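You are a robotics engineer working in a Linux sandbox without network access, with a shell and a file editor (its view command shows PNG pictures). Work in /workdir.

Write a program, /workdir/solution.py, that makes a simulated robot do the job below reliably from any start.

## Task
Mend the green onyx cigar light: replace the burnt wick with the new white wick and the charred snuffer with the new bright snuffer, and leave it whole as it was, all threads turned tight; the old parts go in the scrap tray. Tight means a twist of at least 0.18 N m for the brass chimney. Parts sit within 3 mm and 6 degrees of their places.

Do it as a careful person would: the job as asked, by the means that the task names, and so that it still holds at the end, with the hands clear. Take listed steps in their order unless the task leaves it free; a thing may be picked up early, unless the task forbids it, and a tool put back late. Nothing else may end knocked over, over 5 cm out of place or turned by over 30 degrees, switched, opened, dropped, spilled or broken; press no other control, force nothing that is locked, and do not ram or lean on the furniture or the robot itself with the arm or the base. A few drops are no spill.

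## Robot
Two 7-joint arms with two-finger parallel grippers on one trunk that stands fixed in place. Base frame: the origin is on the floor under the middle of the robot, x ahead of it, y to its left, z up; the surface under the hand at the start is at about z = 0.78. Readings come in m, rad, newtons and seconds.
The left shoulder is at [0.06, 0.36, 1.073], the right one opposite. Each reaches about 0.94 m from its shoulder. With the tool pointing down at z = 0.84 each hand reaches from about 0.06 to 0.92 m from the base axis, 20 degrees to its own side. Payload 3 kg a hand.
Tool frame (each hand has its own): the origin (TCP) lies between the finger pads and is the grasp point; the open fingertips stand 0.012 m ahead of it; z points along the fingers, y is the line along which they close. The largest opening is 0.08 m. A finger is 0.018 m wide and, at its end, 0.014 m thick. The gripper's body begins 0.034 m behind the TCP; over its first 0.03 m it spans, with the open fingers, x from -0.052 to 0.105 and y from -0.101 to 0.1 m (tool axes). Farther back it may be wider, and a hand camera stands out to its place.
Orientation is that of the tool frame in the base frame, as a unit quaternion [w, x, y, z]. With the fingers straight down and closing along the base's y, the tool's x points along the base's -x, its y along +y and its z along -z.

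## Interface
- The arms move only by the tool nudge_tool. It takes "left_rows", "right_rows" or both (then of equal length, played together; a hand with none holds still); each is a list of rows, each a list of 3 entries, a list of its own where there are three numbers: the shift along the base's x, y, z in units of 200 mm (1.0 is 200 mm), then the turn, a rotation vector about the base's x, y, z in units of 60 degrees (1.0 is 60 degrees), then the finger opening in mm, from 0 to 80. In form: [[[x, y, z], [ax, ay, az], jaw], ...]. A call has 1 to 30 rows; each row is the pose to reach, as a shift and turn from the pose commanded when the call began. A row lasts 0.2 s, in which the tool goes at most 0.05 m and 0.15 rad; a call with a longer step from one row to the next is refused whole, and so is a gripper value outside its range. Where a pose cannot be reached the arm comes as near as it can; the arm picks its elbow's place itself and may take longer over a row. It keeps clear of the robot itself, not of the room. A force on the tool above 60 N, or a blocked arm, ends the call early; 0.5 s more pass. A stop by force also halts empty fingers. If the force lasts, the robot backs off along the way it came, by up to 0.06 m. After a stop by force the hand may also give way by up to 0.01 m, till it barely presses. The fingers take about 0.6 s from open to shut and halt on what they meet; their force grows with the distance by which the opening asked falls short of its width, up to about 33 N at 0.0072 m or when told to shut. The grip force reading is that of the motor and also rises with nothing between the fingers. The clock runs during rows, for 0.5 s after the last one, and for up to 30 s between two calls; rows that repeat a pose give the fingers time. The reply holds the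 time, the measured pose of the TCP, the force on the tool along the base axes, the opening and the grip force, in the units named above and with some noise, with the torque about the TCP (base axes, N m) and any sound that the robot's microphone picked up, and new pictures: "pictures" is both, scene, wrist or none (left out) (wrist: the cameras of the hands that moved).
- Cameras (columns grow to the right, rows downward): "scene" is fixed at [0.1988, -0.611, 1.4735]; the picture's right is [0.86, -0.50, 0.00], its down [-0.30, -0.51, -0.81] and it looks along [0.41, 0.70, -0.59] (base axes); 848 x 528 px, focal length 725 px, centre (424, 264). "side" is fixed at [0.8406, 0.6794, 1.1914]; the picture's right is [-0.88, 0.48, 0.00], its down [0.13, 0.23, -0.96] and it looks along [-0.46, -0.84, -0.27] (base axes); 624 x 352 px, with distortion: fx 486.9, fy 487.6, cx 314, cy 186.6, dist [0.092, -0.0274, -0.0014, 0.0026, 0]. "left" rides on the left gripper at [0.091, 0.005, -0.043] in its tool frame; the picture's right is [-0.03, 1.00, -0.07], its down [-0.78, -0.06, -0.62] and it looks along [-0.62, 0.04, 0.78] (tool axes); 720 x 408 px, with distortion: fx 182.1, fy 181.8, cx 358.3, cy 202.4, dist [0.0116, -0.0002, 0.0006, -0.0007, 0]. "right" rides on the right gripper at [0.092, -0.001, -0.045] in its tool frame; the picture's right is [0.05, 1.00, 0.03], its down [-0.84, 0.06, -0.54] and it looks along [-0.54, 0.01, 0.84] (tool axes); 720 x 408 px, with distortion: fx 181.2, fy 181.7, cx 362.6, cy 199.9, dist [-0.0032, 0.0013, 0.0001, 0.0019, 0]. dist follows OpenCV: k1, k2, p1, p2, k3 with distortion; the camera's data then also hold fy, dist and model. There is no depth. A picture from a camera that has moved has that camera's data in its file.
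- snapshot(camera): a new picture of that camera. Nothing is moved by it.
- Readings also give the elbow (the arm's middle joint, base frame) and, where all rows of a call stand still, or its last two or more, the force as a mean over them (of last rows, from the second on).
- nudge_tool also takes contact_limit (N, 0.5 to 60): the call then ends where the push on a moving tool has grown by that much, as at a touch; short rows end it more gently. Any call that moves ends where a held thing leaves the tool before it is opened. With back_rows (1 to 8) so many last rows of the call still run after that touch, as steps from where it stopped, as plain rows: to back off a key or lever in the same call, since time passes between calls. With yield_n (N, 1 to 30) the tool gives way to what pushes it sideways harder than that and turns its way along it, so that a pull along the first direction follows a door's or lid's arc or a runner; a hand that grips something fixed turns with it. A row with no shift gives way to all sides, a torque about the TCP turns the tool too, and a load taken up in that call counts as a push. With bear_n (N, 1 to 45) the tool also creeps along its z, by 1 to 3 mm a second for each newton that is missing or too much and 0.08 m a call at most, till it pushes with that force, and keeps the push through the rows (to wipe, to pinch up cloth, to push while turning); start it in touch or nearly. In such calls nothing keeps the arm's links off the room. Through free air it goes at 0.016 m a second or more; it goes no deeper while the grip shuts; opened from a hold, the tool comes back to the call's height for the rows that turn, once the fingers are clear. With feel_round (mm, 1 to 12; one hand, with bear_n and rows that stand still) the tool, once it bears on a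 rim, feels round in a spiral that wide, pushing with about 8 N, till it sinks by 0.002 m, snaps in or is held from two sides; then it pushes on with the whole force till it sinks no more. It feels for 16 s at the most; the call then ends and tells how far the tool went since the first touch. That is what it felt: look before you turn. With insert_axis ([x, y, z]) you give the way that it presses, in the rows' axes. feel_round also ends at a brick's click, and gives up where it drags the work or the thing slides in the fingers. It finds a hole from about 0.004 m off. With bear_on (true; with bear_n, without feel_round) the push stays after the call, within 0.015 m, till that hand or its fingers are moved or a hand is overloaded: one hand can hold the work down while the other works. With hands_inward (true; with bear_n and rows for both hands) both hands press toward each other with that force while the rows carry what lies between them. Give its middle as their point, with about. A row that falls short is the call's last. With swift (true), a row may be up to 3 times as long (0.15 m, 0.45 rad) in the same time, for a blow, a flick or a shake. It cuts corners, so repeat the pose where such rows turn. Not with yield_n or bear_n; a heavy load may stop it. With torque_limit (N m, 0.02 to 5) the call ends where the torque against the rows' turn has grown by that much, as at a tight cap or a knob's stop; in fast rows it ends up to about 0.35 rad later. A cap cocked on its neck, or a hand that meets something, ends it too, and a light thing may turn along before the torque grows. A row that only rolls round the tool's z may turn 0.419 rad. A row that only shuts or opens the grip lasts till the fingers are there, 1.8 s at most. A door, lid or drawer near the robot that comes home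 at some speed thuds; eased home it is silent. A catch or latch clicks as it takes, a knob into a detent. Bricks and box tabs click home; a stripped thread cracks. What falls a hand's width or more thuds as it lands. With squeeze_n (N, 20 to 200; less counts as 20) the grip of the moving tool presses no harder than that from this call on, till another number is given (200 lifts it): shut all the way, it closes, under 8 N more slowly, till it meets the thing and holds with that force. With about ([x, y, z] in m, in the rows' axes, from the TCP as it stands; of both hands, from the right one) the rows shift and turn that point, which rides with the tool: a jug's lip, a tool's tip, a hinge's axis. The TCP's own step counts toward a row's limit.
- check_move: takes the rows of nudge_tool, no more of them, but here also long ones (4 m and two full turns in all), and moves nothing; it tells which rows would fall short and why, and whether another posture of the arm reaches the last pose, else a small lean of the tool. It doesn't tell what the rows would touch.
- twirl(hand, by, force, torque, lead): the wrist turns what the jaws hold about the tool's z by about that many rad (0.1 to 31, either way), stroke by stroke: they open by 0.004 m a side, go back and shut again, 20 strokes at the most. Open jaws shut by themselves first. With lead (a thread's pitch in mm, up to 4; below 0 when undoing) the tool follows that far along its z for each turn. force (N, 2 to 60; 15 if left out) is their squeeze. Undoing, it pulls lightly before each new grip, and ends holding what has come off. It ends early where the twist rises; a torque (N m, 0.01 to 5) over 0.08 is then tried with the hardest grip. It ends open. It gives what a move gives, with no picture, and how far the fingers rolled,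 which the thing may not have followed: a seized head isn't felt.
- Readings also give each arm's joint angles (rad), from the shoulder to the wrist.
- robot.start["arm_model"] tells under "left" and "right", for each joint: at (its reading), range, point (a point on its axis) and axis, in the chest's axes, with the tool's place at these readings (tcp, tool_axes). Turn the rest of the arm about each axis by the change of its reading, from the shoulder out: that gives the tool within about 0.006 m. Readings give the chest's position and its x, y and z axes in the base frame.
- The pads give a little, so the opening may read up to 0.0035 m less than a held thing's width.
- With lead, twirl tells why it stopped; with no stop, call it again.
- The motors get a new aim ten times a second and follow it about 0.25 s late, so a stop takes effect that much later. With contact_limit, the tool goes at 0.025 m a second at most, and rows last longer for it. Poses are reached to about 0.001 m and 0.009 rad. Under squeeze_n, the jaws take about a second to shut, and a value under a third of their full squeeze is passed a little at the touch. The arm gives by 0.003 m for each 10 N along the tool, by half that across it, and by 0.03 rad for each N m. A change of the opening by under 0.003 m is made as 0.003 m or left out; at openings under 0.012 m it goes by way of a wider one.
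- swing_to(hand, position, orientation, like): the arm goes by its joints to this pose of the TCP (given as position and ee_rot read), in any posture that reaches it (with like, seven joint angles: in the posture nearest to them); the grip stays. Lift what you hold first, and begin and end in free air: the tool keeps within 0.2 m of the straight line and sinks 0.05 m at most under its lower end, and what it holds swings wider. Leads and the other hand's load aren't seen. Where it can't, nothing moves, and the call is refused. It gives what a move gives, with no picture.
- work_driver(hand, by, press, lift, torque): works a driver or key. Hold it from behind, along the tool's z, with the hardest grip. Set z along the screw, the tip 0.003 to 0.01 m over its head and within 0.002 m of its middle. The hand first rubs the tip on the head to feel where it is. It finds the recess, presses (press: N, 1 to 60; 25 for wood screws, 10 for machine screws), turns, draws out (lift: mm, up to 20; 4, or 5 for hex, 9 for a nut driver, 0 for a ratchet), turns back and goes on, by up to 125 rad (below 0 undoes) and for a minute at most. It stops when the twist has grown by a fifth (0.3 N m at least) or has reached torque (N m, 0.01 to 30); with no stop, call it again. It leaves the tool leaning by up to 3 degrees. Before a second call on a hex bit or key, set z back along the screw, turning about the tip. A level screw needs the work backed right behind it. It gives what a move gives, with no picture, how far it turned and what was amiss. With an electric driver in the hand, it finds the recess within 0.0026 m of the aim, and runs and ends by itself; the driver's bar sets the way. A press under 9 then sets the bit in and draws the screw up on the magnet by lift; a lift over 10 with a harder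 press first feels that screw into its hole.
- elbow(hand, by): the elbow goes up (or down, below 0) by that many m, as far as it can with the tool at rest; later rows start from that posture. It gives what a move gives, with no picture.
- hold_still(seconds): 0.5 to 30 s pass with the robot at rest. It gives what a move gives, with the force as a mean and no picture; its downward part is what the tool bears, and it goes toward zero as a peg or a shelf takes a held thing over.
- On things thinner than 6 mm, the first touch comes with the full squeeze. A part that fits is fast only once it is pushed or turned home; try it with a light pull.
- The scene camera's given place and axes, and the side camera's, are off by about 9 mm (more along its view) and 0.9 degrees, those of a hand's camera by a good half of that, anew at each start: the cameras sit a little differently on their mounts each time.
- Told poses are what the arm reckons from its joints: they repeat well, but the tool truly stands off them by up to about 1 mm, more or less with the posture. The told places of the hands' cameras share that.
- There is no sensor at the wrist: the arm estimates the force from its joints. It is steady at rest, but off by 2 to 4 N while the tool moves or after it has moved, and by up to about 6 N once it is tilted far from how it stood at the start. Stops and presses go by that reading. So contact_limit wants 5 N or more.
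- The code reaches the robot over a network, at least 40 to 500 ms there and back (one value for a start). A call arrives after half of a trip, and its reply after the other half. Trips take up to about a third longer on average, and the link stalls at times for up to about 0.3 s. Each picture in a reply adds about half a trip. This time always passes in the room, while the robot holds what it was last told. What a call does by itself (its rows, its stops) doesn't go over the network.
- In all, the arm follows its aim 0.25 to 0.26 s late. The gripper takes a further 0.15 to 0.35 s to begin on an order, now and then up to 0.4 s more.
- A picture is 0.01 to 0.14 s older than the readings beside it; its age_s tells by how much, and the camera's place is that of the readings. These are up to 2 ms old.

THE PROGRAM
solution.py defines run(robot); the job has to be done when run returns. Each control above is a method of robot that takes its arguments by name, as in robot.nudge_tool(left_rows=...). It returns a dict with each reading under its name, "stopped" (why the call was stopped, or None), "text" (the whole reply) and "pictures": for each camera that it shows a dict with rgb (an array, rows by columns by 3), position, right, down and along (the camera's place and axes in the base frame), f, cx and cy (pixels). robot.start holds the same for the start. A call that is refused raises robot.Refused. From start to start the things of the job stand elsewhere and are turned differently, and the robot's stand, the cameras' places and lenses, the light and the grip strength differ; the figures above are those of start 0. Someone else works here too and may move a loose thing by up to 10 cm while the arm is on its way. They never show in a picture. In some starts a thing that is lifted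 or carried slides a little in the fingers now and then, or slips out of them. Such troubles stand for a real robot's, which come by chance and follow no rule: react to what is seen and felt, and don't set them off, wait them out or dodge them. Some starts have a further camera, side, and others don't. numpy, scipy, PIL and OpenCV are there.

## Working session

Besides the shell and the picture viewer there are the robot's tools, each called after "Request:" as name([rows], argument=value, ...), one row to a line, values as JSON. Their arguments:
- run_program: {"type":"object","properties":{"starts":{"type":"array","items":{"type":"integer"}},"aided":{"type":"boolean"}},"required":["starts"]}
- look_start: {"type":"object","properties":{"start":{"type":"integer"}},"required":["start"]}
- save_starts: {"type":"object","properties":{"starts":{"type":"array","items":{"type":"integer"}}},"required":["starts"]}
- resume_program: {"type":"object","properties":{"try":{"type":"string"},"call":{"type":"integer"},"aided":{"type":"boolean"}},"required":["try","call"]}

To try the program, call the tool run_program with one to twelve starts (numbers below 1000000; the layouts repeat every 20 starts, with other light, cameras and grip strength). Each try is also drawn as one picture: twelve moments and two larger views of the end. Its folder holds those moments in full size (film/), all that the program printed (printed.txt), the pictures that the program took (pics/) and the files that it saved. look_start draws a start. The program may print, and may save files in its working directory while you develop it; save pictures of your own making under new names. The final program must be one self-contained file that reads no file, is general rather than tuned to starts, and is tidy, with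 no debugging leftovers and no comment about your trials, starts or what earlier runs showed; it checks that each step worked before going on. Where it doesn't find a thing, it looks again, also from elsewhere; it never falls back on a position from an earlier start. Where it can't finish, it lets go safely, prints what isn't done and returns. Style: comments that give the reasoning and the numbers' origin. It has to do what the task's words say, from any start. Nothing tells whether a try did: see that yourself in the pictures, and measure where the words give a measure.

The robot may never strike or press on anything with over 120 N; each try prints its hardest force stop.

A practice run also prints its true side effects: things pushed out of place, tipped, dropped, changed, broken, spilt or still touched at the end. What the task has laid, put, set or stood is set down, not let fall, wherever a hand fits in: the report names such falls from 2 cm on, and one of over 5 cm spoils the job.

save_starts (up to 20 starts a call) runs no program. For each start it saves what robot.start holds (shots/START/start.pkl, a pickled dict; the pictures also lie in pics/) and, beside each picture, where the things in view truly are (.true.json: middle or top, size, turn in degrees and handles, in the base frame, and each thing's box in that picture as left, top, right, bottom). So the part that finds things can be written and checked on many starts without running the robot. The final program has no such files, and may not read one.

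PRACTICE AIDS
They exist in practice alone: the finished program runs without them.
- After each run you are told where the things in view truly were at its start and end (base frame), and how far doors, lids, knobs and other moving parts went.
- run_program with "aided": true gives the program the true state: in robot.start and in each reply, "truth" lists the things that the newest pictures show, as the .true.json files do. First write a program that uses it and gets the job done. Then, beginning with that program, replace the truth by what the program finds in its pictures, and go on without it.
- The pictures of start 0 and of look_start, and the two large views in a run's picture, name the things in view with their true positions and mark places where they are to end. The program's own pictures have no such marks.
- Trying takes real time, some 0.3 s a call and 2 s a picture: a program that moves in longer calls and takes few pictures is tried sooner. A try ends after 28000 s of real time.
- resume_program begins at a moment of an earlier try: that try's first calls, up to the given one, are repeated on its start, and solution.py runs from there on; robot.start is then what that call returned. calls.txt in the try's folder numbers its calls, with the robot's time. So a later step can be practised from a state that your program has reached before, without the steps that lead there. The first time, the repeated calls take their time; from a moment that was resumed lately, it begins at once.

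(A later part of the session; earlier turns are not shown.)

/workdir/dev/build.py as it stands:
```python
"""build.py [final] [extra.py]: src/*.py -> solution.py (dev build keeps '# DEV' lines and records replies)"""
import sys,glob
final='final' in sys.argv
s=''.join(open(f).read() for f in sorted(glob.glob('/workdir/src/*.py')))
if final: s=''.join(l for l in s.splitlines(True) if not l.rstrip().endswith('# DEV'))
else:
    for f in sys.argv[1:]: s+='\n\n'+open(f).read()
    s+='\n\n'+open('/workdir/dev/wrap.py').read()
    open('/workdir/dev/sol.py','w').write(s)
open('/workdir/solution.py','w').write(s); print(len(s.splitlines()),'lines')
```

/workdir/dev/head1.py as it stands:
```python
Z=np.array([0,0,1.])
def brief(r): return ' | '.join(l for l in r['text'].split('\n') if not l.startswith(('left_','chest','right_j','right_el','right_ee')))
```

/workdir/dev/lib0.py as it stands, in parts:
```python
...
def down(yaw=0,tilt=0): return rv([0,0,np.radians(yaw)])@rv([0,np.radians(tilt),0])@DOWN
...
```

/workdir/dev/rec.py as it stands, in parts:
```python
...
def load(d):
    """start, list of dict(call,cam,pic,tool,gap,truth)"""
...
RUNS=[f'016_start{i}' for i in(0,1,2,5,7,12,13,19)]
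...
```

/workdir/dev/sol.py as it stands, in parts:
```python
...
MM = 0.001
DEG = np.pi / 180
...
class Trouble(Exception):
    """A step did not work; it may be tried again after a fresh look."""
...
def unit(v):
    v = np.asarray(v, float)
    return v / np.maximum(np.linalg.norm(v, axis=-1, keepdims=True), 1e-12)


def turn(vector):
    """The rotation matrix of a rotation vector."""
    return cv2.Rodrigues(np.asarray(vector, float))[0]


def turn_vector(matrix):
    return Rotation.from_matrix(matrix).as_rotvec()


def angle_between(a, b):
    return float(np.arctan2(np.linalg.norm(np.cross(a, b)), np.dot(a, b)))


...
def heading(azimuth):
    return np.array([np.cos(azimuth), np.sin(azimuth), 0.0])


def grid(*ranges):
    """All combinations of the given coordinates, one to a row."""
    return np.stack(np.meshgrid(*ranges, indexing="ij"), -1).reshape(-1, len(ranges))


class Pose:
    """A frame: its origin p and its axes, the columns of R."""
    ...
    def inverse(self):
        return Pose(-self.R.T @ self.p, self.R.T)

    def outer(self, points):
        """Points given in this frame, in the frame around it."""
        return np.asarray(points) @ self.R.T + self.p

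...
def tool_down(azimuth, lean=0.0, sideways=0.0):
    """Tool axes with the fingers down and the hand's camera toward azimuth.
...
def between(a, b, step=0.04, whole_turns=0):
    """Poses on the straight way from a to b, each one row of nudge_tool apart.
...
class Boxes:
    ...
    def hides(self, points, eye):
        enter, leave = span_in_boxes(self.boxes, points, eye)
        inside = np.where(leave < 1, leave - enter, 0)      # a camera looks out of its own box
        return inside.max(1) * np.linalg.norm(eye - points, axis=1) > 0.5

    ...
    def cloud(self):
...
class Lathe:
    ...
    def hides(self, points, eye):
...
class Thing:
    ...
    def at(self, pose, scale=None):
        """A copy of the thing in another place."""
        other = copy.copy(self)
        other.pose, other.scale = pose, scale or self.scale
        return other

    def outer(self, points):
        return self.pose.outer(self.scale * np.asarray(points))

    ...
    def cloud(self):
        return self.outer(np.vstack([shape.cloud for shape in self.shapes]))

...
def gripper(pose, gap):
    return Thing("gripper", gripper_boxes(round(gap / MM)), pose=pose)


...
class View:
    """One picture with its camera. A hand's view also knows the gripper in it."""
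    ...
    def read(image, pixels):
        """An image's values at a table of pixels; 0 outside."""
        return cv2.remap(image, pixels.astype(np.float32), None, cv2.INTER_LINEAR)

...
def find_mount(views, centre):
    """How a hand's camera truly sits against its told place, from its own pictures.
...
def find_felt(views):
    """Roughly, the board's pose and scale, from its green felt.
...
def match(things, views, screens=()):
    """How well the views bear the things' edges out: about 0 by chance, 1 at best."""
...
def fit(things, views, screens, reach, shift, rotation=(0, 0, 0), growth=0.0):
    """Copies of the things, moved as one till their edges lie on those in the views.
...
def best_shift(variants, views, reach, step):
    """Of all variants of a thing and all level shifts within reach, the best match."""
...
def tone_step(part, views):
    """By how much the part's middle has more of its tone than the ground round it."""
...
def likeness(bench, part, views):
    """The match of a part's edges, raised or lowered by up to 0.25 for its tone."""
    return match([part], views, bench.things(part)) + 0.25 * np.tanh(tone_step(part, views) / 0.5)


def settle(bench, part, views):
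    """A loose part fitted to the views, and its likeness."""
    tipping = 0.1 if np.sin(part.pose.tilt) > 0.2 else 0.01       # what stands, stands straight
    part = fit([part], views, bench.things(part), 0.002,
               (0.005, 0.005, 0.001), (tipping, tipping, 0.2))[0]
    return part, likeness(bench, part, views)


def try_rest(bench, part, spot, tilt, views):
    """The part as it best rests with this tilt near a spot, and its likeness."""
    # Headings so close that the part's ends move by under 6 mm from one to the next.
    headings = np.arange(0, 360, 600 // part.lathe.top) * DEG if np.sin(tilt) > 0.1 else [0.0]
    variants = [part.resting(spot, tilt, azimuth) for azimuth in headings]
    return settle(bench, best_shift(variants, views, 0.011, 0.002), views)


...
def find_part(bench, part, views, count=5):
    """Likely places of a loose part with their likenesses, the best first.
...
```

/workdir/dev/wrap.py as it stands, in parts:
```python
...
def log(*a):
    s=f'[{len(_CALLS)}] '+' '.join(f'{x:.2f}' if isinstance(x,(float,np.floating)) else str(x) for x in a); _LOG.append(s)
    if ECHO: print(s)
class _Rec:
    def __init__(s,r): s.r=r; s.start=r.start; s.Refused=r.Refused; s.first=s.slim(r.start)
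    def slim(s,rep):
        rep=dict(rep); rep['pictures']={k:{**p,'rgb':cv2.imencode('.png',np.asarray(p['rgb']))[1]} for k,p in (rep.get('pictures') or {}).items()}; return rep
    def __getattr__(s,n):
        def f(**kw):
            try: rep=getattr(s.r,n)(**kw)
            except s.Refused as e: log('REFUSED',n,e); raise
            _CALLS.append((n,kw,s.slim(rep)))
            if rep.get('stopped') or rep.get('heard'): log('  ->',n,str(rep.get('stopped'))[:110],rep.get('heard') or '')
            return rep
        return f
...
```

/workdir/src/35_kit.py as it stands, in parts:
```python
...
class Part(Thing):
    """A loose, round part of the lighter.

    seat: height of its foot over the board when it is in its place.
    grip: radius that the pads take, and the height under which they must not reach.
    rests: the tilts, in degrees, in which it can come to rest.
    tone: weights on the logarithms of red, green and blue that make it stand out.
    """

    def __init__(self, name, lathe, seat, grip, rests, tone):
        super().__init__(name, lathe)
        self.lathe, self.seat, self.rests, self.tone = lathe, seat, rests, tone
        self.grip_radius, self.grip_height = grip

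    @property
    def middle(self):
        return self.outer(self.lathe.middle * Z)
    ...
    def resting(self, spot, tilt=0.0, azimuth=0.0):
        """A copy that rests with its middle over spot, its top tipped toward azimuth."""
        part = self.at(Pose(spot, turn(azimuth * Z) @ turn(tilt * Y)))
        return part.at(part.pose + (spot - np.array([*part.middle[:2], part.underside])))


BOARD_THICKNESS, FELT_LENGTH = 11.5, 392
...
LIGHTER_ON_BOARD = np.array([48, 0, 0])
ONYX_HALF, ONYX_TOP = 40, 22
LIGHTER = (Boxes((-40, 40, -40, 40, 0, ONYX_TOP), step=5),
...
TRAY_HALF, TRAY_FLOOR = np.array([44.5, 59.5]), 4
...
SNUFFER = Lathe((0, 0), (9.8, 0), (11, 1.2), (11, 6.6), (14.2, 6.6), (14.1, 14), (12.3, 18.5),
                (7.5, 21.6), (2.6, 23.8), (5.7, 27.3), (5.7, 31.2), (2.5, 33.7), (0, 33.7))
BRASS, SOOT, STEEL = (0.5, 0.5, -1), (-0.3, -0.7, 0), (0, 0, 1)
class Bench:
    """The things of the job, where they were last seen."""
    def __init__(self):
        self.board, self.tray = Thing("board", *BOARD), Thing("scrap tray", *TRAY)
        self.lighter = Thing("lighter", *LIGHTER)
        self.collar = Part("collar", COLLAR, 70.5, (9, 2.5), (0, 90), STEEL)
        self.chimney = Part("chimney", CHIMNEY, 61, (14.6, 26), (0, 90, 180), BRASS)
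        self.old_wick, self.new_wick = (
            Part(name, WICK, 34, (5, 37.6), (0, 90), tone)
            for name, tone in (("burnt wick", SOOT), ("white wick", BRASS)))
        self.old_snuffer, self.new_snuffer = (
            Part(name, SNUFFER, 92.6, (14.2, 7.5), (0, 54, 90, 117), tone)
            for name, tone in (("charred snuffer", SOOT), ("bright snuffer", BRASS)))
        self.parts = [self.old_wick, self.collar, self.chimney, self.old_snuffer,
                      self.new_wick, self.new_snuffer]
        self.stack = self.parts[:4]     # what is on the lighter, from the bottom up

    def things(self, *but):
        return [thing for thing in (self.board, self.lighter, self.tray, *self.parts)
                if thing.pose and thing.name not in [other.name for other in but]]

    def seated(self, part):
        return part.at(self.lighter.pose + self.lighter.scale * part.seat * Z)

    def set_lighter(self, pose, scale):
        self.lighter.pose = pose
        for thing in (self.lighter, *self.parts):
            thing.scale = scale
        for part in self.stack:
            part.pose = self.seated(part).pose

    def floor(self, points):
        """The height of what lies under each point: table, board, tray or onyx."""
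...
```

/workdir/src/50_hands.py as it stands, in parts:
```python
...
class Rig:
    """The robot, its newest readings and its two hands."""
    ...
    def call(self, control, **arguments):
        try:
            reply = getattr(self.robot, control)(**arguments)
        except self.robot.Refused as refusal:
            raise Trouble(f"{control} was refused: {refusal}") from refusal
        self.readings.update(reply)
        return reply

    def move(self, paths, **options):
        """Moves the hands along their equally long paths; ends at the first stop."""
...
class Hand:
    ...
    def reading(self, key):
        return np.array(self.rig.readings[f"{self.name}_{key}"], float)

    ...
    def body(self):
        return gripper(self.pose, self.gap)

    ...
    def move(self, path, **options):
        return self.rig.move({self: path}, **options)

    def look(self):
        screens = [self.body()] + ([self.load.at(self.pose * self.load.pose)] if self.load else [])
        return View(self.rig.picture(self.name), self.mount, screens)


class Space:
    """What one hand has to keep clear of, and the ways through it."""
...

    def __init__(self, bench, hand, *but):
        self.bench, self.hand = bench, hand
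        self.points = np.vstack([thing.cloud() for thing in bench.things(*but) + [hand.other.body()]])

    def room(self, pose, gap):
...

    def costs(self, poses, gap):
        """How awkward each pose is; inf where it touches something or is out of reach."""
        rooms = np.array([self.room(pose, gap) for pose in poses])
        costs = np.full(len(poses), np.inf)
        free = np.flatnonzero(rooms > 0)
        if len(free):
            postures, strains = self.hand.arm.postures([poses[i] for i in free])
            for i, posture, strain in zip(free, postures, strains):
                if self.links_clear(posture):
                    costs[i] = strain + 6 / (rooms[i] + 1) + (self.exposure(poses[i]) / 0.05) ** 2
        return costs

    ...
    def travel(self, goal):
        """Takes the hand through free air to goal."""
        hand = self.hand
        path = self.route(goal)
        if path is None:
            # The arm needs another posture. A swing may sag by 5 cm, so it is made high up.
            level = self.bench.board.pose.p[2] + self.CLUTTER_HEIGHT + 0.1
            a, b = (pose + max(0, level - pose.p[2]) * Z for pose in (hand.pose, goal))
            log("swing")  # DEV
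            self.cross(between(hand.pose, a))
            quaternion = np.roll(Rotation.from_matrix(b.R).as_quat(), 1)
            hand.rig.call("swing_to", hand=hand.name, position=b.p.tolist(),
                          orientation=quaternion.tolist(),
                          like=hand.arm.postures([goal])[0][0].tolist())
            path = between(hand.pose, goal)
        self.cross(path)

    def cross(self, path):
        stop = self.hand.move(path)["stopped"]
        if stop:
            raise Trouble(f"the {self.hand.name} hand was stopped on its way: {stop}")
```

```bash
cd /workdir && cat > src/60_planning.py <<'E'


# ---------------------------------------------------------------- planning

ROLLS = np.arange(0, 360, 15) * DEG
# Angles between the hand and a part's axis. Above 0 the camera is on the low
# side of an upright part, which runs out of room sooner.
PITCHES = np.array([0, 20, -20, 35, -35, 55, -55, 65, -70, 75, -80, -90, -97]) * DEG
FINGERTIP, HALF_PAD = 0.012, 0.009


def grip_pose(part, pitch, roll, height=None):
    """A tool pose, in the part's frame, that takes it across its axis.

    The pads' lowest corner is at the part's grip height. They reach up to 6 mm
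    past its axis, but stay 1.3 mm short of a floor that it may lie on.
    """
    sine, cosine = abs(np.sin(pitch)), abs(np.cos(pitch))
    past = np.clip(part.lathe.radius * part.scale - 1.3 * MM - HALF_PAD * cosine, 0, 6 * MM * sine)
    tip = (((height or part.grip_height) * part.scale + HALF_PAD * sine) * Z
           - past * np.sign(pitch) * heading(roll))
    R = tool_down(roll, pitch)
    return Pose(tip - FINGERTIP * R[:, 2], R)


def opening(part):
    """The finger gap that leaves 5 mm on each side of a part."""
    return 2 * part.grip_radius * part.scale + 0.01


def cheapest(space, poses, gap, extra=0.0):
    """The cost and the pose of the best choice; of equals, the one with least turning."""
    if not poses:
        return np.inf, None
    now = space.hand.pose.R
    costs = (space.costs(poses, gap) + extra
             + [0.1 * np.linalg.norm(turn_vector(pose.R @ now.T)) for pose in poses])
    return costs.min(), poses[costs.argmin()]


def plan_put(space, part, grip, goals):
    """The best tool pose that brings a part, held by grip, to one of the (cost, pose) goals."""
    return cheapest(space, [goal * Pose(R=turn(roll * Z)) * grip for _, goal in goals for roll in ROLLS],
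                    opening(part), np.repeat([cost for cost, _ in goals], len(ROLLS)))


def plan_pick(space, part, goals, put_space=None):
    """The best tool pose to take a part in, so that it can also be put at one of the goals."""
    best = np.inf, None
    for pitch in PITCHES:
        if best[0] < 2 * abs(pitch) + 0.6:      # no further pitch can do better
            break
        cost, pose = cheapest(space, [part.pose * grip_pose(part, pitch, roll) for roll in ROLLS],
                              opening(part), 2 * abs(pitch))
        if cost < best[0]:
            cost += plan_put(put_space or space, part, grip_pose(part, pitch, 0), goals)[0]
        if cost < best[0]:
            best = cost, pose
    return best


def plan_pull(bench, hand, part, goals):
    """Cost and poses for one hand on the snuffer and the other on the chimney under it."""
    chimney, other = bench.chimney, hand.other
    jump = 0.016 * Z       # the arm springs back by this much when the snuffer lets go
    space = Space(bench, other, chimney, others=[part.at(part.pose + jump)])
    holds = [chimney.pose * grip_pose(chimney, pitch * DEG, roll, height=9)
             for pitch in (45, 52, -80, -90) for roll in ROLLS]
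    costs = space.costs(holds, opening(chimney))
    put_space, best = Space(bench, hand, part, others=[]), (np.inf, None, None)
    for i in np.argsort(costs)[:6]:
        if costs[i] < best[0]:
            holder = [gripper(holds[i] + shift, opening(chimney)) for shift in (0 * jump, -jump)]
            cost, pose = plan_pick(Space(bench, hand, part, others=holder), part, goals, put_space)
            if cost + costs[i] < best[0]:
                best = cost + costs[i], pose, holds[i]
    return best


def distances_to_things(bench, spots, *but):
    """How far each spot is, seen from above, from whatever stands on the board."""
    points = np.vstack([thing.cloud() for thing in bench.things(*but)])
    return cKDTree(points[:, :2]).query(np.asarray(spots)[..., :2])[0]


def parking_spots(bench, part):
    """Free spots on the felt with their costs: roomy, not far, and apart from each other."""
    spots = bench.board.outer(grid(np.arange(-70, 71, 10), np.arange(-170, 171, 10), [0]))
    room = distances_to_things(bench, spots, part)
    way = np.linalg.norm(spots - bench.lighter.pose.p, axis=1)
    costs = 100 * np.maximum(0.045 - room, 0) + 8 * abs(way - 0.11)
    chosen = []
    for i in np.argsort(costs):
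        if (room[i] > 0.024 and bench.floor(spots[i]) < spots[i, 2] + 2 * MM
                and all(np.linalg.norm(spots[i] - spot) > 0.04 for _, spot in chosen)):
            chosen.append((costs[i], spots[i]))
    return chosen[:4]


def parking_goals(bench, part):
    return [(cost, Pose(spot)) for cost, spot in parking_spots(bench, part)]


def tray_goals(bench, part):
    """Places in the tray: the snuffer stands at one end, the wick lies in what is left."""
    tray = bench.tray
    if part.lathe is SNUFFER:
        choices = [part.resting(tray.outer((0, y, TRAY_FLOOR))) for y in (-30, 30)]
    else:
        choices = [part.resting(tray.outer((0, y, TRAY_FLOOR)) + 0.004 * heading(azimuth),
                                90 * DEG, azimuth)
                   for y in (-20, 20) for azimuth in tray.pose.yaw + ROLLS[::2]]
    rooms = distances_to_things(bench, [choice.cloud() for choice in choices], part).min(1)
    return [(0.01 / room, choice.pose) for choice, room in zip(choices, rooms) if room > 0.005]


def aimed(hand, R, target, height, steepen=0.0):
    """The tool pose with axes R, this high over target, whose camera looks at it."""
    sight, eye = R @ hand.eye.axis - steepen * Z, R @ hand.eye.p
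    return Pose(target - eye + sight * (height + eye[2]) / sight[2], R)


def viewpoints(bench, hand, part, count=2):
    """Tool poses for close, unhidden looks at a part from well different sides."""
    space, target = Space(bench, hand), part.middle
    top = part.cloud()[:, 2].max() - target[2]
    choices = list(itertools.product(ROLLS[::2], (0, 20 * DEG, -20 * DEG), (0.045, 0.08, 0.12)))
    poses = [aimed(hand, tool_down(azimuth, lean), target, top + height)
             for azimuth, lean, height in choices]
    eyes = np.array([pose.outer(hand.eye.p) for pose in poses])
    probes = part.cloud()[::8] + 0.002 * Z
    hidden = [np.any([thing.hides(probes, eye) for thing in bench.things(part)], 0).mean()
              for eye in eyes]
    costs = (space.costs(poses, 0.08, spare=6) + 8 * np.array(hidden)
             + [2 * abs(lean) + 25 * height for _, lean, height in choices])
    sights, chosen, now = unit(target - eyes), [], hand.pose
    for _ in range(count):
        i = np.argmin(costs + [0.3 * np.linalg.norm(turn_vector(pose.R @ now.R.T)) for pose in poses])
        if not np.isfinite(costs[i]):
            raise Trouble(f"the {hand.name} hand cannot get a look at the {part.name}")
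        now = poses[i]
        chosen.append(now)
        costs = costs + 8 * np.maximum(0.8 - np.linalg.norm(sights - sights[i], axis=1), 0)
    return chosen
E
python3 - <<'E'
s=open('/workdir/src/50_hands.py').read()
s=s.replace('''    def __init__(self, bench, hand, *but):
        self.bench, self.hand = bench, hand
        self.points = np.vstack([thing.cloud() for thing in bench.things(*but) + [hand.other.body()]])
''','''    def __init__(self, bench, hand, *but, others=None):
        """All things but those named count, and the other hand unless others take its place."""
        self.bench, self.hand = bench, hand
        others = [hand.other.body()] if others is None else others
        self.points = np.vstack([thing.cloud() for thing in bench.things(*but) + others])
''')
s=s.replace("def costs(self, poses, gap):","def costs(self, poses, gap, spare=0):").replace("rooms > 0)","rooms > spare)")
s=s.replace('''    def look(self):''','''    def go(self, pose, step=0.04):
        """Straight to a pose through free air."""
        self.cross(between(self.pose, pose, step))

    def cross(self, path):
        stop = self.move(path)["stopped"]
        if stop:
            raise Trouble(f"the {self.name} hand was stopped on its way: {stop}")

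    def feel(self, pose, slow=0.008):
        """Toward a pose till something is touched; returns how far (m) it fell short.

        A stop comes 0.25 s late, so the last stretch goes at 7 mm a second,
        which adds some 6 N to the 5 N that the arm can tell from its friction.
        """
        start = self.pose
        near = pose + min(slow, np.linalg.norm(start.p - pose.p)) * unit(start.p - pose.p)
        self.move(between(start, near, 0.005) + between(near, pose, 0.0014), contact_limit=5)
        return float((pose.p - self.pose.p) @ unit(pose.p - start.p))

    def set_jaw(self, gap):
        if abs(gap - self.jaw) > MM:
            self.jaw = gap
            self.move([self.pose])

    def look(self):''')
a=s.index("\n    def cross(self, path):\n        stop = self.hand")
s=s[:a]
s=s.replace("self.cross(between(hand.pose, a))","hand.go(a)").replace("        self.cross(path)\n","        hand.cross(path)\n")
open('/workdir/src/50_hands.py','w').write(s)
E
cat > src/70_job.py <<'E'


# ----------------------------------------------------------------- the job

class Job:
    # Camera azimuth and lean in degrees, and how far to the hand's own side it looks (m).
    # Both angles vary widely, which is what reveals the camera's mount.
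    SURVEY = ((180, -10, 0.06), (120, -10, 0.08), (60, -15, 0.05),
              (150, 20, 0.05), (180, -30, 0.0), (225, 10, 0.02))
    SURE = 0.5              # likeness from close by: parts reach 0.6, other things 0.4
    HOVER = 0.03            # m between the fingertips and a part for the last look
    PITCH = 1.5             # mm a turn: the chimney's thread
    TWIST = 0.3             # N m: the 0.18 asked for, and a margin

    def __init__(self, robot):
        self.rig, self.bench = Rig(robot), Bench()
        self.tight = self.snapped = False

    # --- looking

    def find_board(self):
        pictures = self.rig.robot.start["pictures"]
        views = [View(pictures[name]) for name in ("scene", "left", "right")]
        for ahead in (0.5, 0.6, 0.42):
            for hand in self.rig.hands:     # at the height they start at, which is clear
                hand.go(Pose((ahead, 0.24 * hand.side, hand.pose.p[2]), tool_down(np.pi, -15 * DEG)))
                views.append(hand.look())
            try:
                self.bench.board.pose, self.bench.board.scale = find_felt(views)
                return
            except Trouble:
                continue
        raise Trouble("the board was not found")

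    def use(self, hand):
        """Clears the way for a hand."""
        other = hand.other
        if np.linalg.norm(other.pose.p - other.rest.p) > 0.03:
            Space(self.bench, other).travel(other.rest)
        return hand

    def survey(self, hand):
        """Six views of the whole work place from above its clutter."""
        space, middle, views = Space(self.bench, self.use(hand)), self.bench.board.pose.p, []
        if not hand.load:
            hand.jaw = 0.08
        for azimuth, lean, aside in self.SURVEY:
            pose = aimed(hand, tool_down(hand.side * azimuth * DEG, lean * DEG),
                         middle + (0.03, hand.side * aside, 0), Space.CLUTTER_HEIGHT + 0.03, 0.6)
            nearer = np.arange(0, 0.2, 0.03)
            cost, pose = cheapest(space, [pose + way * unit((hand.rest.p - pose.p) * (1, 1, 0))
                                          for way in nearer], 0.08, 10 * nearer)
            if np.isfinite(cost):
                space.travel(pose)
                views.append(hand.look())
        if not hand.mount:
            hand.mount = find_mount(views, middle - BOARD_THICKNESS * MM * Z)
            for view in views:
                view.pose = view.told * hand.mount
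        return views

    def close_views(self, hand, part, count=2):
        if not hand.mount:
            self.survey(hand)
        space, views = Space(self.bench, self.use(hand)), []
        hand.jaw = 0.08
        for pose in viewpoints(self.bench, hand, part, count):
            space.travel(pose)
            views.append(hand.look())
        return views

    def find_lighter(self, views):
        bench = self.bench
        pose, scale = find_felt(views)
        boards = [fit([bench.board.at(pose * Pose(R=turn(half * Z)), scale)], views, (),
                      0.01, 0.02, (0, 0, 0.1), 0.1) for half in (0, np.pi)]
        board, = max(boards, key=lambda board: match(board, views))
        bench.board.pose, bench.board.scale = board.pose, board.scale
        lighter = bench.lighter.at(Pose(board.outer(LIGHTER_ON_BOARD), board.pose.R), board.scale)
        bench.set_lighter(best_shift([lighter], views, 0.105, 0.003).pose, board.scale)
        log("board", match([board], views), board.scale / MM, err(board))  # DEV
        self.refit_lighter(views, 0.002, 0.01)

    def refit_lighter(self, views, height=0.0, growth=0.0):
        bench = self.bench
        whole = fit([bench.lighter, *bench.stack], views, [bench.board], 0.003,
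                    (0.005, 0.005, height), (0, 0, 0.03), growth)
        log("lighter", match(whole, views), whole[0].scale / MM, (whole[0].pose.p - bench.lighter.pose.p) / MM, err(whole[0]))  # DEV
        if match(whole, views, [bench.board]) < 0.35:
            raise Trouble("the lighter is not where it was")
        bench.board.pose = bench.board.pose + (whole[0].pose.p - bench.lighter.pose.p) * (growth == 0, growth == 0, 1)
        bench.set_lighter(whole[0].pose, whole[0].scale)

    def find_tray(self, views):
        tray, score = find_tray(self.bench, views)
        log("tray", score, err(tray))  # DEV
        if score < self.SURE:
            raise Trouble("the tray was not found")
        self.bench.tray = tray

    def find_things(self, hand):
        bench, views = self.bench, self.survey(hand)
        self.find_lighter(views)
        self.find_tray(views)
        for part in (bench.new_snuffer, bench.new_wick):
            found = find_part(bench, part, views)
            part.pose = found[0][0].pose if found else None
            log(part.name, [round(s, 2) for _, s in found[:4]], err(part))  # DEV
        self.refit_lighter(views + self.close_views(hand, bench.chimney), 0.002, 0.01)

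    def guesses(self, hand, part, views):
        """Where a part may be: where it was, elsewhere in the newest views, or farther off."""
        if part.pose:
            yield part
        for look in (lambda: views, lambda: self.survey(hand), lambda: self.survey(hand.other)):
            wider, tried = look(), []
            for guess, score in find_part(self.bench, part, wider) if wider else ():
                if (score > 0.3 and len(tried) < 3
                        and all(np.linalg.norm(guess.middle - spot) > 0.02 for spot in tried)):
                    tried.append(guess.middle)
                    log("guess", score, err(guess))  # DEV
                    yield guess

    def locate(self, hand, part):
        """Finds a loose part exactly, from close by; returns the views."""
        bench, views = self.bench, []
        for guess in self.guesses(hand, part, views):
            part.pose = guess.pose
            views[:] = self.close_views(hand, part)
            spot = np.array([*part.middle[:2], bench.floor(part.middle)])
            tries = [try_rest(bench, part, spot, tilt * DEG, views) for tilt in part.rests]
            seen, score = max(tries + [settle(bench, part, views)], key=lambda pair: pair[1])
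            log("locate", part.name, [round(s, 2) for _, s in tries], score, tone_step(seen, views), err(seen))  # DEV
            if score > self.SURE:
                part.pose = seen.pose
                return views
            part.pose = None
        raise Trouble(f"the {part.name} was not found")

    # --- taking

    def hover(self, hand, part, pose, views):
        """Goes to just above a grip and looks again; returns the grip as it is then."""
        bench, grip = self.bench, part.pose.inverse() * pose
        top = part.cloud()[:, 2].max()
        hand.jaw = opening(part)
        Space(bench, self.use(hand)).travel(pose + (top + self.HOVER - pose.p[2]) * Z)
        view = hand.look()
        if part in bench.stack:
            self.refit_lighter([view])
        else:
            seen, _ = settle(bench, part, views + [view])
            score = likeness(bench, seen, [view])
            log("hover", score, (seen.middle - part.middle) / MM, err(seen))  # DEV
            if score < self.SURE / 2:
                raise Trouble(f"the {part.name} has been moved")
            part.pose = seen.pose
        return part.pose * grip

    def grip(self, hand, part, pose):
        short = hand.feel(pose)
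        if short > 0.002:
            raise Trouble(f"the fingers met something on the way to the {part.name}")
        off = (hand.pose.p - pose.p) / MM  # DEV
        hand.set_jaw(0)
        log("grip", part.name, hand.name, "pitch", angle_between(-pose.axis, part.pose.axis) / DEG, "off", off, "gap", (hand.gap - 2 * part.grip_radius * part.scale) / MM, hand.reading("contact_force"))  # DEV
        # The pads give, so the gap may read up to 3.5 mm under the width.
        if not -0.0035 < hand.gap - 2 * part.grip_radius * part.scale < 0.0015:
            raise Trouble(f"the fingers did not close on the {part.name}")

    def pull_off(self, hand, hold):
        """Pulls the snuffer off while the other hand holds the chimney down.

        The snuffer's catch is several times stronger than the lighter's weight.
        Both arms are springs, so each is moved by just what it yields to the
        wanted force, and the lighter stays where it is.
        """
        other, chimney = hand.other, self.bench.chimney
        back = hold + -0.06 * hold.axis
        other.jaw = opening(chimney)
        Space(self.bench, other).travel(back)
        try:
            self.grip(other, chimney, hold)
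            height = hand.pose.p[2] - other.pose.p[2]
            for step in [10] + [4] * 11:    # N more each time, up to 54: under the arm's stop at 60
                reply = self.rig.move({h: [h.pose + h.give(sign * step * Z)]
                                       for h, sign in ((hand, 1), (other, -1))})
                parted = hand.pose.p[2] - other.pose.p[2] - height
                log("pull", parted / MM, hand.reading("contact_force"), other.reading("contact_force"))  # DEV
                if "pop" in str(reply.get("heard")) or parted > 0.006 or reply["stopped"]:
                    break
        finally:
            other.set_jaw(opening(chimney))
            other.go(back)

    def unscrew(self, hand):
        for _ in range(3):
            reply = self.rig.call("twirl", hand=hand.name, by=-31, force=60,
                                  lead=-self.PITCH * self.bench.lighter.scale / MM)
            if "come off" in reply["text"]:
                return
        raise Trouble("the chimney did not come off")

    def take(self, part, goals):
        """Takes a part up with the hand that can best bring it to one of the goals."""
        bench, views, hold = self.bench, [], None
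        pulling = part in bench.stack and part.lathe is SNUFFER
        for hand in self.rig.hands:
            if part not in bench.stack:
                views = self.locate(hand, part)
            if pulling:
                cost, pose, hold = plan_pull(bench, hand, part, goals(bench, part))
            else:
                cost, pose = plan_pick(Space(bench, hand, part, others=[]), part, goals(bench, part))
            log("plan", part.name, hand.name, cost)  # DEV
            if pose:
                break
        else:
            raise Trouble(f"no hand can get at the {part.name}")
        before = bench.lighter.pose.p
        pose = self.hover(hand, part, pose, views)
        self.grip(hand, part, pose)
        held = hand.pose.inverse() * part.pose
        held.p[1] = 0       # the fingers centre it between them
        if pulling:
            self.pull_off(hand, hold + (bench.lighter.pose.p - before))
        elif part is bench.chimney and part in bench.stack:
            self.unscrew(hand)
        hand.load, part.pose = part.at(held), None
        rise = 0.012
        if part in bench.stack:
            bench.stack.remove(part)
            rise += bench.summit() - hand.held().underside
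        if hand.feel(hand.pose + max(rise, 0.002) * Z, 0) > 0.003:
            raise Trouble(f"the {part.name} is stuck")
        return self.use(hand)

    # --- putting

    def carry(self, hand, part, goals, over):
        """Brings the held part to just above the best goal; returns the tool's pose there."""
        bench = self.bench
        space = Space(bench, hand)
        cost, pose = plan_put(space, part, hand.load.pose.inverse(), goals(bench, part))
        if not np.isfinite(cost):
            raise Trouble(f"the {hand.name} hand cannot put the {part.name} there")
        space.travel(pose + over * Z)
        return pose

    def let_go(self, hand, part):
        part.pose, hand.load = hand.held().pose, None
        hand.set_jaw(opening(part))
        hand.go(hand.pose + (part.cloud()[:, 2].max() + self.HOVER - hand.pose.p[2]) * Z, 0.01)

    def set_down(self, hand, part, goals):
        pose = self.carry(hand, part, goals, 0.03)
        view = hand.look()
        log("held", err(hand.held()))  # DEV
        short = hand.feel(pose + -0.005 * Z, 0.012)
        log("set down", short / MM - 5, hand.reading("contact_force"))  # DEV
        self.let_go(hand, part)

    def insert(self, hand, part):
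        bench = self.bench
        depth = bench.summit() - bench.seated(part).underside
        pose = self.carry(hand, part, seat_goals, depth + 0.012)
        before = bench.lighter.pose.p
        self.refit_lighter([hand.look()])
        log("held", err(hand.held()))  # DEV
        pose = pose + (bench.lighter.pose.p - before)
        hand.go(pose + (depth + 0.003) * Z)
        short = hand.feel(pose + -0.003 * Z, 0.02) - 0.003
        log("insert", part.name, short / MM, hand.reading("contact_force"))  # DEV
        if short > (part.proud + 2) * part.scale:
            reply = hand.move([hand.pose], bear_n=8, feel_round=4, insert_axis=[0, 0, -1])
            short = hand.pose.p[2] - pose.p[2]
            log("felt", (hand.pose.p - pose.p) / MM, reply["text"][-300:])  # DEV
        if short > (part.proud + 2) * part.scale:
            raise Trouble(f"the {part.name} did not go in")
        if part is bench.chimney:
            self.tighten(hand)
        self.let_go(hand, part)
        bench.stack.append(part)
        part.pose = bench.seated(part).pose

    def tighten(self, hand):
        for _ in range(2):
            z = hand.pose.p[2]  # DEV
            reply = self.rig.call("twirl", hand=hand.name, by=31, force=20, torque=self.TWIST,
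                                  lead=self.PITCH * self.bench.lighter.scale / MM)
            log("tighten", (hand.pose.p[2] - z) / MM, brief(reply))  # DEV
            if reply["stopped"]:
                break

    def press(self, hand, part):
        bench = self.bench
        space = Space(bench, hand, part)
        knob = part.outer(part.lathe.top * Z) + FINGERTIP * Z
        _, pose = cheapest(space, [Pose(knob, tool_down(roll)) for roll in ROLLS], 0)
        Space(bench, hand).travel(pose + 0.015 * Z)
        hand.set_jaw(0)
        hand.feel(pose + -0.003 * Z)
        for _ in range(12):
            reply = hand.move([hand.pose + hand.give(-5 * Z)])
            log("press", (hand.pose.p - pose.p) / MM, hand.reading("contact_force"))  # DEV
            if "snap" in str(reply.get("heard")) or hand.reading("contact_force")[2] > 50:
                break
        hand.go(pose + self.HOVER * Z, 0.01)

    def run(self):
        bench = self.bench
        self.find_board()
        self.find_things(self.rig.right)
        for part, goals in ((bench.old_snuffer, tray_goals), (bench.chimney, parking_goals),
                            (bench.collar, parking_goals), (bench.old_wick, tray_goals)):
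            self.set_down(self.take(part, goals), part, goals)
        for part in (bench.new_wick, bench.collar, bench.chimney, bench.new_snuffer):
            hand = self.take(part, seat_goals)
            self.insert(hand, part)
        self.press(hand, part)
        self.refit_lighter(self.close_views(hand, part))
        self.use(hand.other)


def seat_goals(bench, part):
    return [(0.0, bench.seated(part).pose)]


def run(robot):
    Job(robot).run()
E
python3 - <<'E'
s=open('/workdir/src/50_hands.py').read()
s=s.replace('''    def look(self):
        screens = [self.body()] + ([self.load.at(self.pose * self.load.pose)] if self.load else [])
''','''    def give(self, force):
        """How far the arm yields to a force: 0.3 mm a newton along the tool, half that across."""
        axis = self.pose.axis
        return 0.15 * MM * (force + (force @ axis) * axis)

    def held(self):
        return self.load.at(self.pose * self.load.pose)

    def look(self):
        screens = [self.body()] + ([self.held()] if self.load else [])
''')
open('/workdir/src/50_hands.py','w').write(s)
s=open('/workdir/src/35_kit.py').read()
s=s.replace("rests, tone):","rests, tone, proud=0):").replace("        self.grip_radius, self.grip_height = grip\n","        self.grip_radius, self.grip_height = grip\n        self.proud = proud\n")
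s=s.replace("make it stand out.\n","make it stand out.\n    proud: how far above its seat it stays till it is screwed or pressed home.\n")
s=s.replace("(0, 90, 180), BRASS)","(0, 90, 180), BRASS, 5.5)").replace("117), tone)","117), tone, 2)")
s=s.replace("    def set_lighter(",'''    def summit(self):
        """The height of the lighter's middle: its neck, or the highest part on it."""
        return self.lighter.outer(max([NECK_TOP] + [part.seat + part.lathe.top
                                                    for part in self.stack]) * Z)[2]

    def set_lighter(''').replace("ONYX_HALF, ONYX_TOP = 40, 22","ONYX_HALF, ONYX_TOP, NECK_TOP = 40, 22, 68")
open('/workdir/src/35_kit.py','w').write(s)
s=open('/workdir/dev/wrap.py').read()
s=s.replace("class _Rec:",'''def brief(r): return ' | '.join(l for l in r['text'].split('\\n') if not l.startswith(('left_','chest','right_')))
def err(t):
    """estimate minus newest truth (mm), tilts"""
    if t is None or not t.pose: return ''
    name={'lighter':'onyx cigar light body','board':'green job board','collar':'steel wick collar','chimney':'brass chimney'}.get(t.name,t.name)
    for i,c in enumerate(_CALLS[::-1]):
        for x in (c[2].get('truth') or []) if c[0]=='snapshot' else []:
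            if x['name']==name:
                if hasattr(t,'lathe'): return f"E{(t.outer(t.lathe.top/2*Z)-x['centre'])/MM} tilt {t.pose.tilt/DEG:.0f}/{x['tilt']} age{i}"
                return f"E{(t.pose.p-[*x['centre'][:2],x['foot_top_z'][0]+(name[:5]=='green')*11.5*t.scale])/MM}"
    return ''
class _Rec:''')
open('/workdir/dev/wrap.py','w').write(s)
E
python3 dev/build.py; dev/py - <<'E'
from rec import *
F=pickle.load(open('v/found.pkl','rb'))
for d in RUNS:
    b,V,S=survey(d); t=S[0]['truth']['scrap']; b.tray=b.tray.at(Pose([*t['top'][:2],b.board.pose.p[2]],turn(t['yaw']*DEG*Z)),b.board.scale)
    b.new_wick.pose,b.new_snuffer.pose=[Pose(*f) for f in F[d]]
    class R: start=load(d)[0]
    h=Rig(R).right; o=d[4:]; t=time.time()
    def ds(P): return f'(l{np.sign(-P.R[2,0])*(180-P.tilt/DEG):.0f} a{np.arctan2(-P.R[0,1],P.R[1,1])/DEG+180:.0f})' if P else None
    c,P,H=plan_pull(b,h,b.old_snuffer,tray_goals(b,b.old_snuffer)); o+=f' pull {c:.1f} {ds(P)} {ds(H)} {time.time()-t:.0f}s'
    for p,g in((b.old_snuffer,tray_goals),(b.chimney,parking_goals),(b.collar,parking_goals),(b.old_wick,tray_goals),(b.new_wick,seat_goals),(b.collar,seat_goals),(b.chimney,seat_goals),(b.new_snuffer,seat_goals)):
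        sp=Space(b,h,p,others=[]); G=g(b,p); c,P=plan_pick(sp,p,G); Q=None
        if P: gr=p.pose.inverse()*P; Q=plan_put(sp,p,gr,G)[1]; p.pose=Q*gr.inverse()
        else: p.pose=G[0][1]
        (b.stack.remove if p in b.stack else b.stack.append)(p); o+=f' | {p.name[:3]} {c:.1f}'+(f'{ds(P)}{ds(Q)}' if c>2 else '')
    print(o,f'{time.time()-t:.0f}s')
E
```

```text
1603 lines
start0 pull 5.2 (l20 a209) (l-90 a269) 11s | cha 2.6(l0 a179)(l0 a285) | chi 1.6 | col 2.7(l0 a269)(l0 a210) | bur 6.0(l-70 a314)(l20 a192) | whi 10.1(l8 a282)(l-80 a299) | col 2.6(l0 a210)(l0 a269) | chi 1.6 | bri 3.0(l2 a165)(l0 a179) 15s
start1 pull 7.9 (l-35 a102) (l52 a102) 11s | cha 3.9(l0 a177)(l0 a240) | chi 2.0 | col 2.8(l0 a267)(l0 a240) | bur 7.4(l-70 a312)(l20 a179) | whi infNoneNone | col 2.7(l0 a240)(l0 a267) | chi 1.9 | bri 1.9 17s
start2 pull 5.1 (l20 a203) (l-90 a263) 11s | cha 2.7(l0 a173)(l0 a225) | chi 1.7 | col 2.6(l0 a263)(l0 a120) | bur 6.5(l-70 a308)(l20 a121) | whi 5.2(l-1 a165)(l-0 a263) | col 2.5(l0 a120)(l0 a263) | chi 1.7 | bri 3.0(l-1 a180)(l-0 a173) 17s
start5 pull 6.3 (l20 a215) (l-90 a275) 11s | cha 2.6(l0 a185)(l0 a150) | chi 1.9 | col 2.9(l0 a275)(l0 a225) | bur 6.9(l-80 a320)(l10 a240) | whi infNoneNone | col 2.9(l0 a225)(l0 a275) | chi 1.8 | bri 3.8(l2 a135)(l0 a185) 17s
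start7 pull 8.7 (l35 a242) (l-80 a272) 12s | cha 3.3(l0 a182)(l0 a150) | chi 2.3(l0 a257)(l0 a180) | col 3.2(l0 a272)(l0 a210) | bur 7.3(l-80 a317)(l10 a259) | whi 5.0(l20 a180)(l20 a272) | col 3.1(l0 a210)(l0 a272) | chi 2.1(l0 a180)(l0 a257) | bri 4.6(l-2 a225)(l-0 a182) 19s
start12 pull 5.1 (l20 a203) (l-90 a263) 11s | cha 2.5(l0 a173)(l0 a195) | chi 1.6 | col 2.5(l0 a263)(l0 a120) | bur 6.5(l-80 a293)(l10 a254) | whi 8.1(l-0 a107)(l-90 a293) | col 2.5(l0 a120)(l0 a263) | chi 1.6 | bri 14.2(l-45 a86)(l75 a248) 15s
start13 pull 7.8 (l35 a237) (l-80 a267) 12s | cha 3.0(l0 a177)(l0 a165) | chi 2.2(l0 a237)(l0 a195) | col 3.0(l0 a267)(l0 a210) | bur 8.1(l-80 a312)(l10 a227) | whi 6.5(l20 a179)(l-70 a312) | col 3.0(l0 a210)(l0 a267) | chi 2.0(l0 a195)(l0 a237) | bri 1.9 18s
start19 pull 5.0 (l20 a213) (l-90 a273) 9s | cha 2.7(l0 a183)(l0 a225) | chi 1.6 | col 2.8(l0 a273)(l0 a225) | bur 6.8(l55 a273)(l-35 a82) | whi 2.9(l-0 a180)(l0 a273) | col 2.7(l0 a225)(l0 a273) | chi 1.6 | bri 1.6 14s
```

Request:
run_program(starts=[2,0], aided=true)

```text
start 2: the program ran to its end; ended at 112 s after 48 calls; force stops 1, the hardest at 69 N; side effects: dl tank was pushed out of place; dl chimney is still touched; dl charred is still touched; picture: runs/017_start2/film.png
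truly, at the start (base frame, m): white wick middle [0.702, -0.104, 0.769], turned -94.0 degrees; brass chimney middle [0.621, -0.13, 0.833], turned -97.0 degrees; bright snuffer middle [0.566, -0.272, 0.769], turned 86.0 degrees; charred snuffer middle [0.621, -0.13, 0.864], turned -97.0 degrees; scrap top [0.598, 0.001, 0.755], turned 121.0 degrees; cotton swab middle [0.64, -0.423, 0.822], turned 71.0 degrees; cotton swab middle [0.676, -0.419, 0.822], turned 71.0 degrees; cotton swab middle [0.702, -0.445, 0.822], turned 71.0 degrees; scrap tray middle [0.598, 0.001, 0.76], turned 121.0 degrees; green job board middle [0.573, -0.124, 0.763], turned -97.0 degrees; onyx cigar light body middle [0.621, -0.13, 0.794], turned -97.0 degrees; small screwdriver middle [0.736, -0.449, 0.807], turned -89.0 degrees; wooden tool block middle [0.689, -0.432, 0.76], turned -109.0 degrees; toothbrush middle [0.781, -0.334, 0.747], turned 14.0 degrees
truly, at the end (base frame, m): white wick middle [0.702, -0.104, 0.769], turned -94.0 degrees; steel wick collar middle [0.628, 0.022, 0.847], turned -79.0 degrees; brass chimney middle [0.628, 0.022, 0.851], turned -76.0 degrees; bright snuffer middle [0.566, -0.272, 0.769], turned 86.0 degrees; charred snuffer middle [0.627, 0.022, 0.881], turned -79.0 degrees; scrap top [0.601, 0.019, 0.755], turned 122.0 degrees; onyx cigar light body middle [0.628, 0.022, 0.811], turned -79.0 degrees; scrap tray middle [0.601, 0.019, 0.76], turned 122.0 degrees; green job board middle [0.573, -0.124, 0.763], turned -98.0 degrees; yellow polishing cloth middle [0.809, -0.042, 0.741], its own corners [[0.723, 0.058, 0.741], [0.709, -0.123, 0.741], [0.891, -0.138, 0.741], [0.905, 0.043, 0.741]], 100% lying open; felt polishing block middle [0.861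, -0.216, 0.765], turned 141.0 degrees; swab tin lid middle [0.977, -0.039, 0.761], turned to -0.0 degrees (shut 0.0, open 102.0); swab tin middle [0.977, -0.039, 0.748], turned -95.0 degrees; toothbrush middle [0.781, -0.334, 0.747], turned 14.0 degrees; polish tin lid middle [0.977, -0.184, 0.757], turned -130.0 degrees; metal polish tin middle [0.977, -0.184, 0.749], turned -130.0 degrees
truly, parts that move: swab tin lid turns from 0 (shut) to 102 (open) degrees: -0 at the start, -0 to -0 on the way, -0 at the end
599, in run
    try: _run(r)
         ~~~~^^^
  File "solution.py", line 1563, in run
    Job(robot).run()
    ~~~~~~~~~~~~~~^^
  File "solution.py", line 1549, in run
    self.set_down(self.take(part, goals), part, goals)
    ~~~~~~~~~~~~~^^^^^^^^^^^^^^^^^^^^^^^^^^^^^^^^^^^^^
  File "solution.py", line 1489, in set_down
    pose = self.carry(hand, part, goals, 0.03)
  File "solution.py", line 1480, in carry
    space.travel(pose + over * Z)
    ~~~~~~~~~~~~^^^^^^^^^^^^^^^^^
  File "solution.py", line 1089, in travel
    hand.cross(path)
    ~~~~~~~~~~^^^^^^
  File "solution.py", line 964, in cross
    raise Trouble(f"the {self.name} hand was stopped on its way: {stop}")
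<run_path>.Trouble: the right hand was stopped on its way: stopped in row 8 (right hand): the force on the tool passed its limit at 69 N (the readings are from after the stop); the commanded pose is now the measured one

start 0: the program ran to its end; ended at 238 s after 55 calls; force stops 0; side effects: dl chimney is still touched; picture: runs/017_start0/film.png
truly, at the start (base frame, m): white wick middle [0.594, -0.194, 0.8], turned 13.0 degrees; brass chimney middle [0.549, -0.019, 0.876], turned -91.0 degrees; bright snuffer middle [0.598, -0.135, 0.809], turned -81.0 degrees; charred snuffer middle [0.549, -0.019, 0.907], turned -91.0 degrees; scrap top [0.427, -0.009, 0.796], turned -168.0 degrees; cotton swab middle [0.678, -0.368, 0.867], turned 131.0 degrees; cotton swab middle [0.716, -0.358, 0.867], turned 131.0 degrees; cotton swab middle [0.663, -0.404, 0.867], turned 131.0 degrees; small screwdriver middle [0.736, -0.329, 0.851], turned -29.0 degrees; wooden tool block middle [0.697, -0.363, 0.802], turned -49.0 degrees; toothbrush middle [0.728, -0.251, 0.789], turned -26.0 degrees; yellow polishing cloth middle [0.75, 0.075, 0.781], its own corners [[0.657, 0.181, 0.781], [0.643, -0.013, 0.781], [0.837, -0.028, 0.781], [0.851, 0.166, 0.781]], 100% lying open; onyx cigar light body middle [0.549, -0.019, 0.835], turned -91.0 degrees; felt polishing block middle [0.825, -0.102, 0.794], turned -41.0 degrees; glass soaking dish middle [0.896, -0.288, 0.803], turned -94.0 degrees; spirit bottle cap middle [0.991, -0.334, 0.905], turned -37.0 degrees
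truly, at the end (base frame, m): white wick middle [0.594, -0.194, 0.8], turned 13.0 degrees; steel wick collar middle [0.548, -0.019, 0.872], turned -75.0 degrees; brass chimney middle [0.536, 0.029, 0.914], turned -90.0 degrees; bright snuffer middle [0.598, -0.135, 0.809], turned -81.0 degrees; burnt wick middle [0.548, -0.019, 0.858], turned -90.0 degrees; charred snuffer middle [0.421, 0.023, 0.813], turned 165.0 degrees; scrap top [0.427, -0.009, 0.796], turned -168.0 degrees; onyx cigar light body middle [0.549, -0.019, 0.835], turned -90.0 degrees; green job board middle [0.498, -0.018, 0.804], turned -91.0 degrees; scrap tray middle [0.427, -0.009, 0.801], turned -168.0 degrees; yellow polishing cloth middle [0.75, 0.075, 0.781], its own corners [[0.657, 0.181, 0.781], [0.643, -0.013, 0.781], [0.837, -0.028, 0.781], [0.851, 0.166, 0.781]], 100% lying open; felt polishing block middle [0.825, -0.102, 0.794], turned -41.0 degrees; toothbrush middle [0.728, -0.251, 0.789], turned -26.0 degrees; swab tin lid middle [0.919, 0.064, 0.803], turned to -0.0 degrees (shut 0.0, open 102.0); swab tin middle [0.919, 0.064, 0.788], turned -94.0 degrees; small screwdriver middle [0.736, -0.329, 0.851], turned -29.0 degrees
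truly, parts that move: swab tin lid turns from 0 (shut) to 102 (open) degrees: -0 at the start, -0 to -0 on the way, -0 at the end
, part, goals)
    ~~~~~~~~~~~~~^^^^^^^^^^^^^^^^^^^^^^^^^^^^^^^^^^^^^
  File "solution.py", line 1489, in set_down
    pose = self.carry(hand, part, goals, 0.03)
  File "solution.py", line 1480, in carry
    space.travel(pose + over * Z)
    ~~~~~~~~~~~~^^^^^^^^^^^^^^^^^
  File "solution.py", line 1089, in travel
    hand.cross(path)
    ~~~~~~~~~~^^^^^^
  File "solution.py", line 962, in cross
    stop = self.move(path)["stopped"]
           ~~~~~~~~~^^^^^^
  File "solution.py", line 955, in move
    return self.rig.move({self: path}, **options)
           ~~~~~~~~~~~~~^^^^^^^^^^^^^^^^^^^^^^^^^
  File "solution.py", line 906, in move
    reply = self.call("nudge_tool", **rows, **options)
  File "solution.py", line 896, in call
    raise Trouble(f"{control} was refused: {refusal}") from refusal
<run_path>.Trouble: nudge_tool was refused: row 1 steps farther than a row can; nothing moved
```

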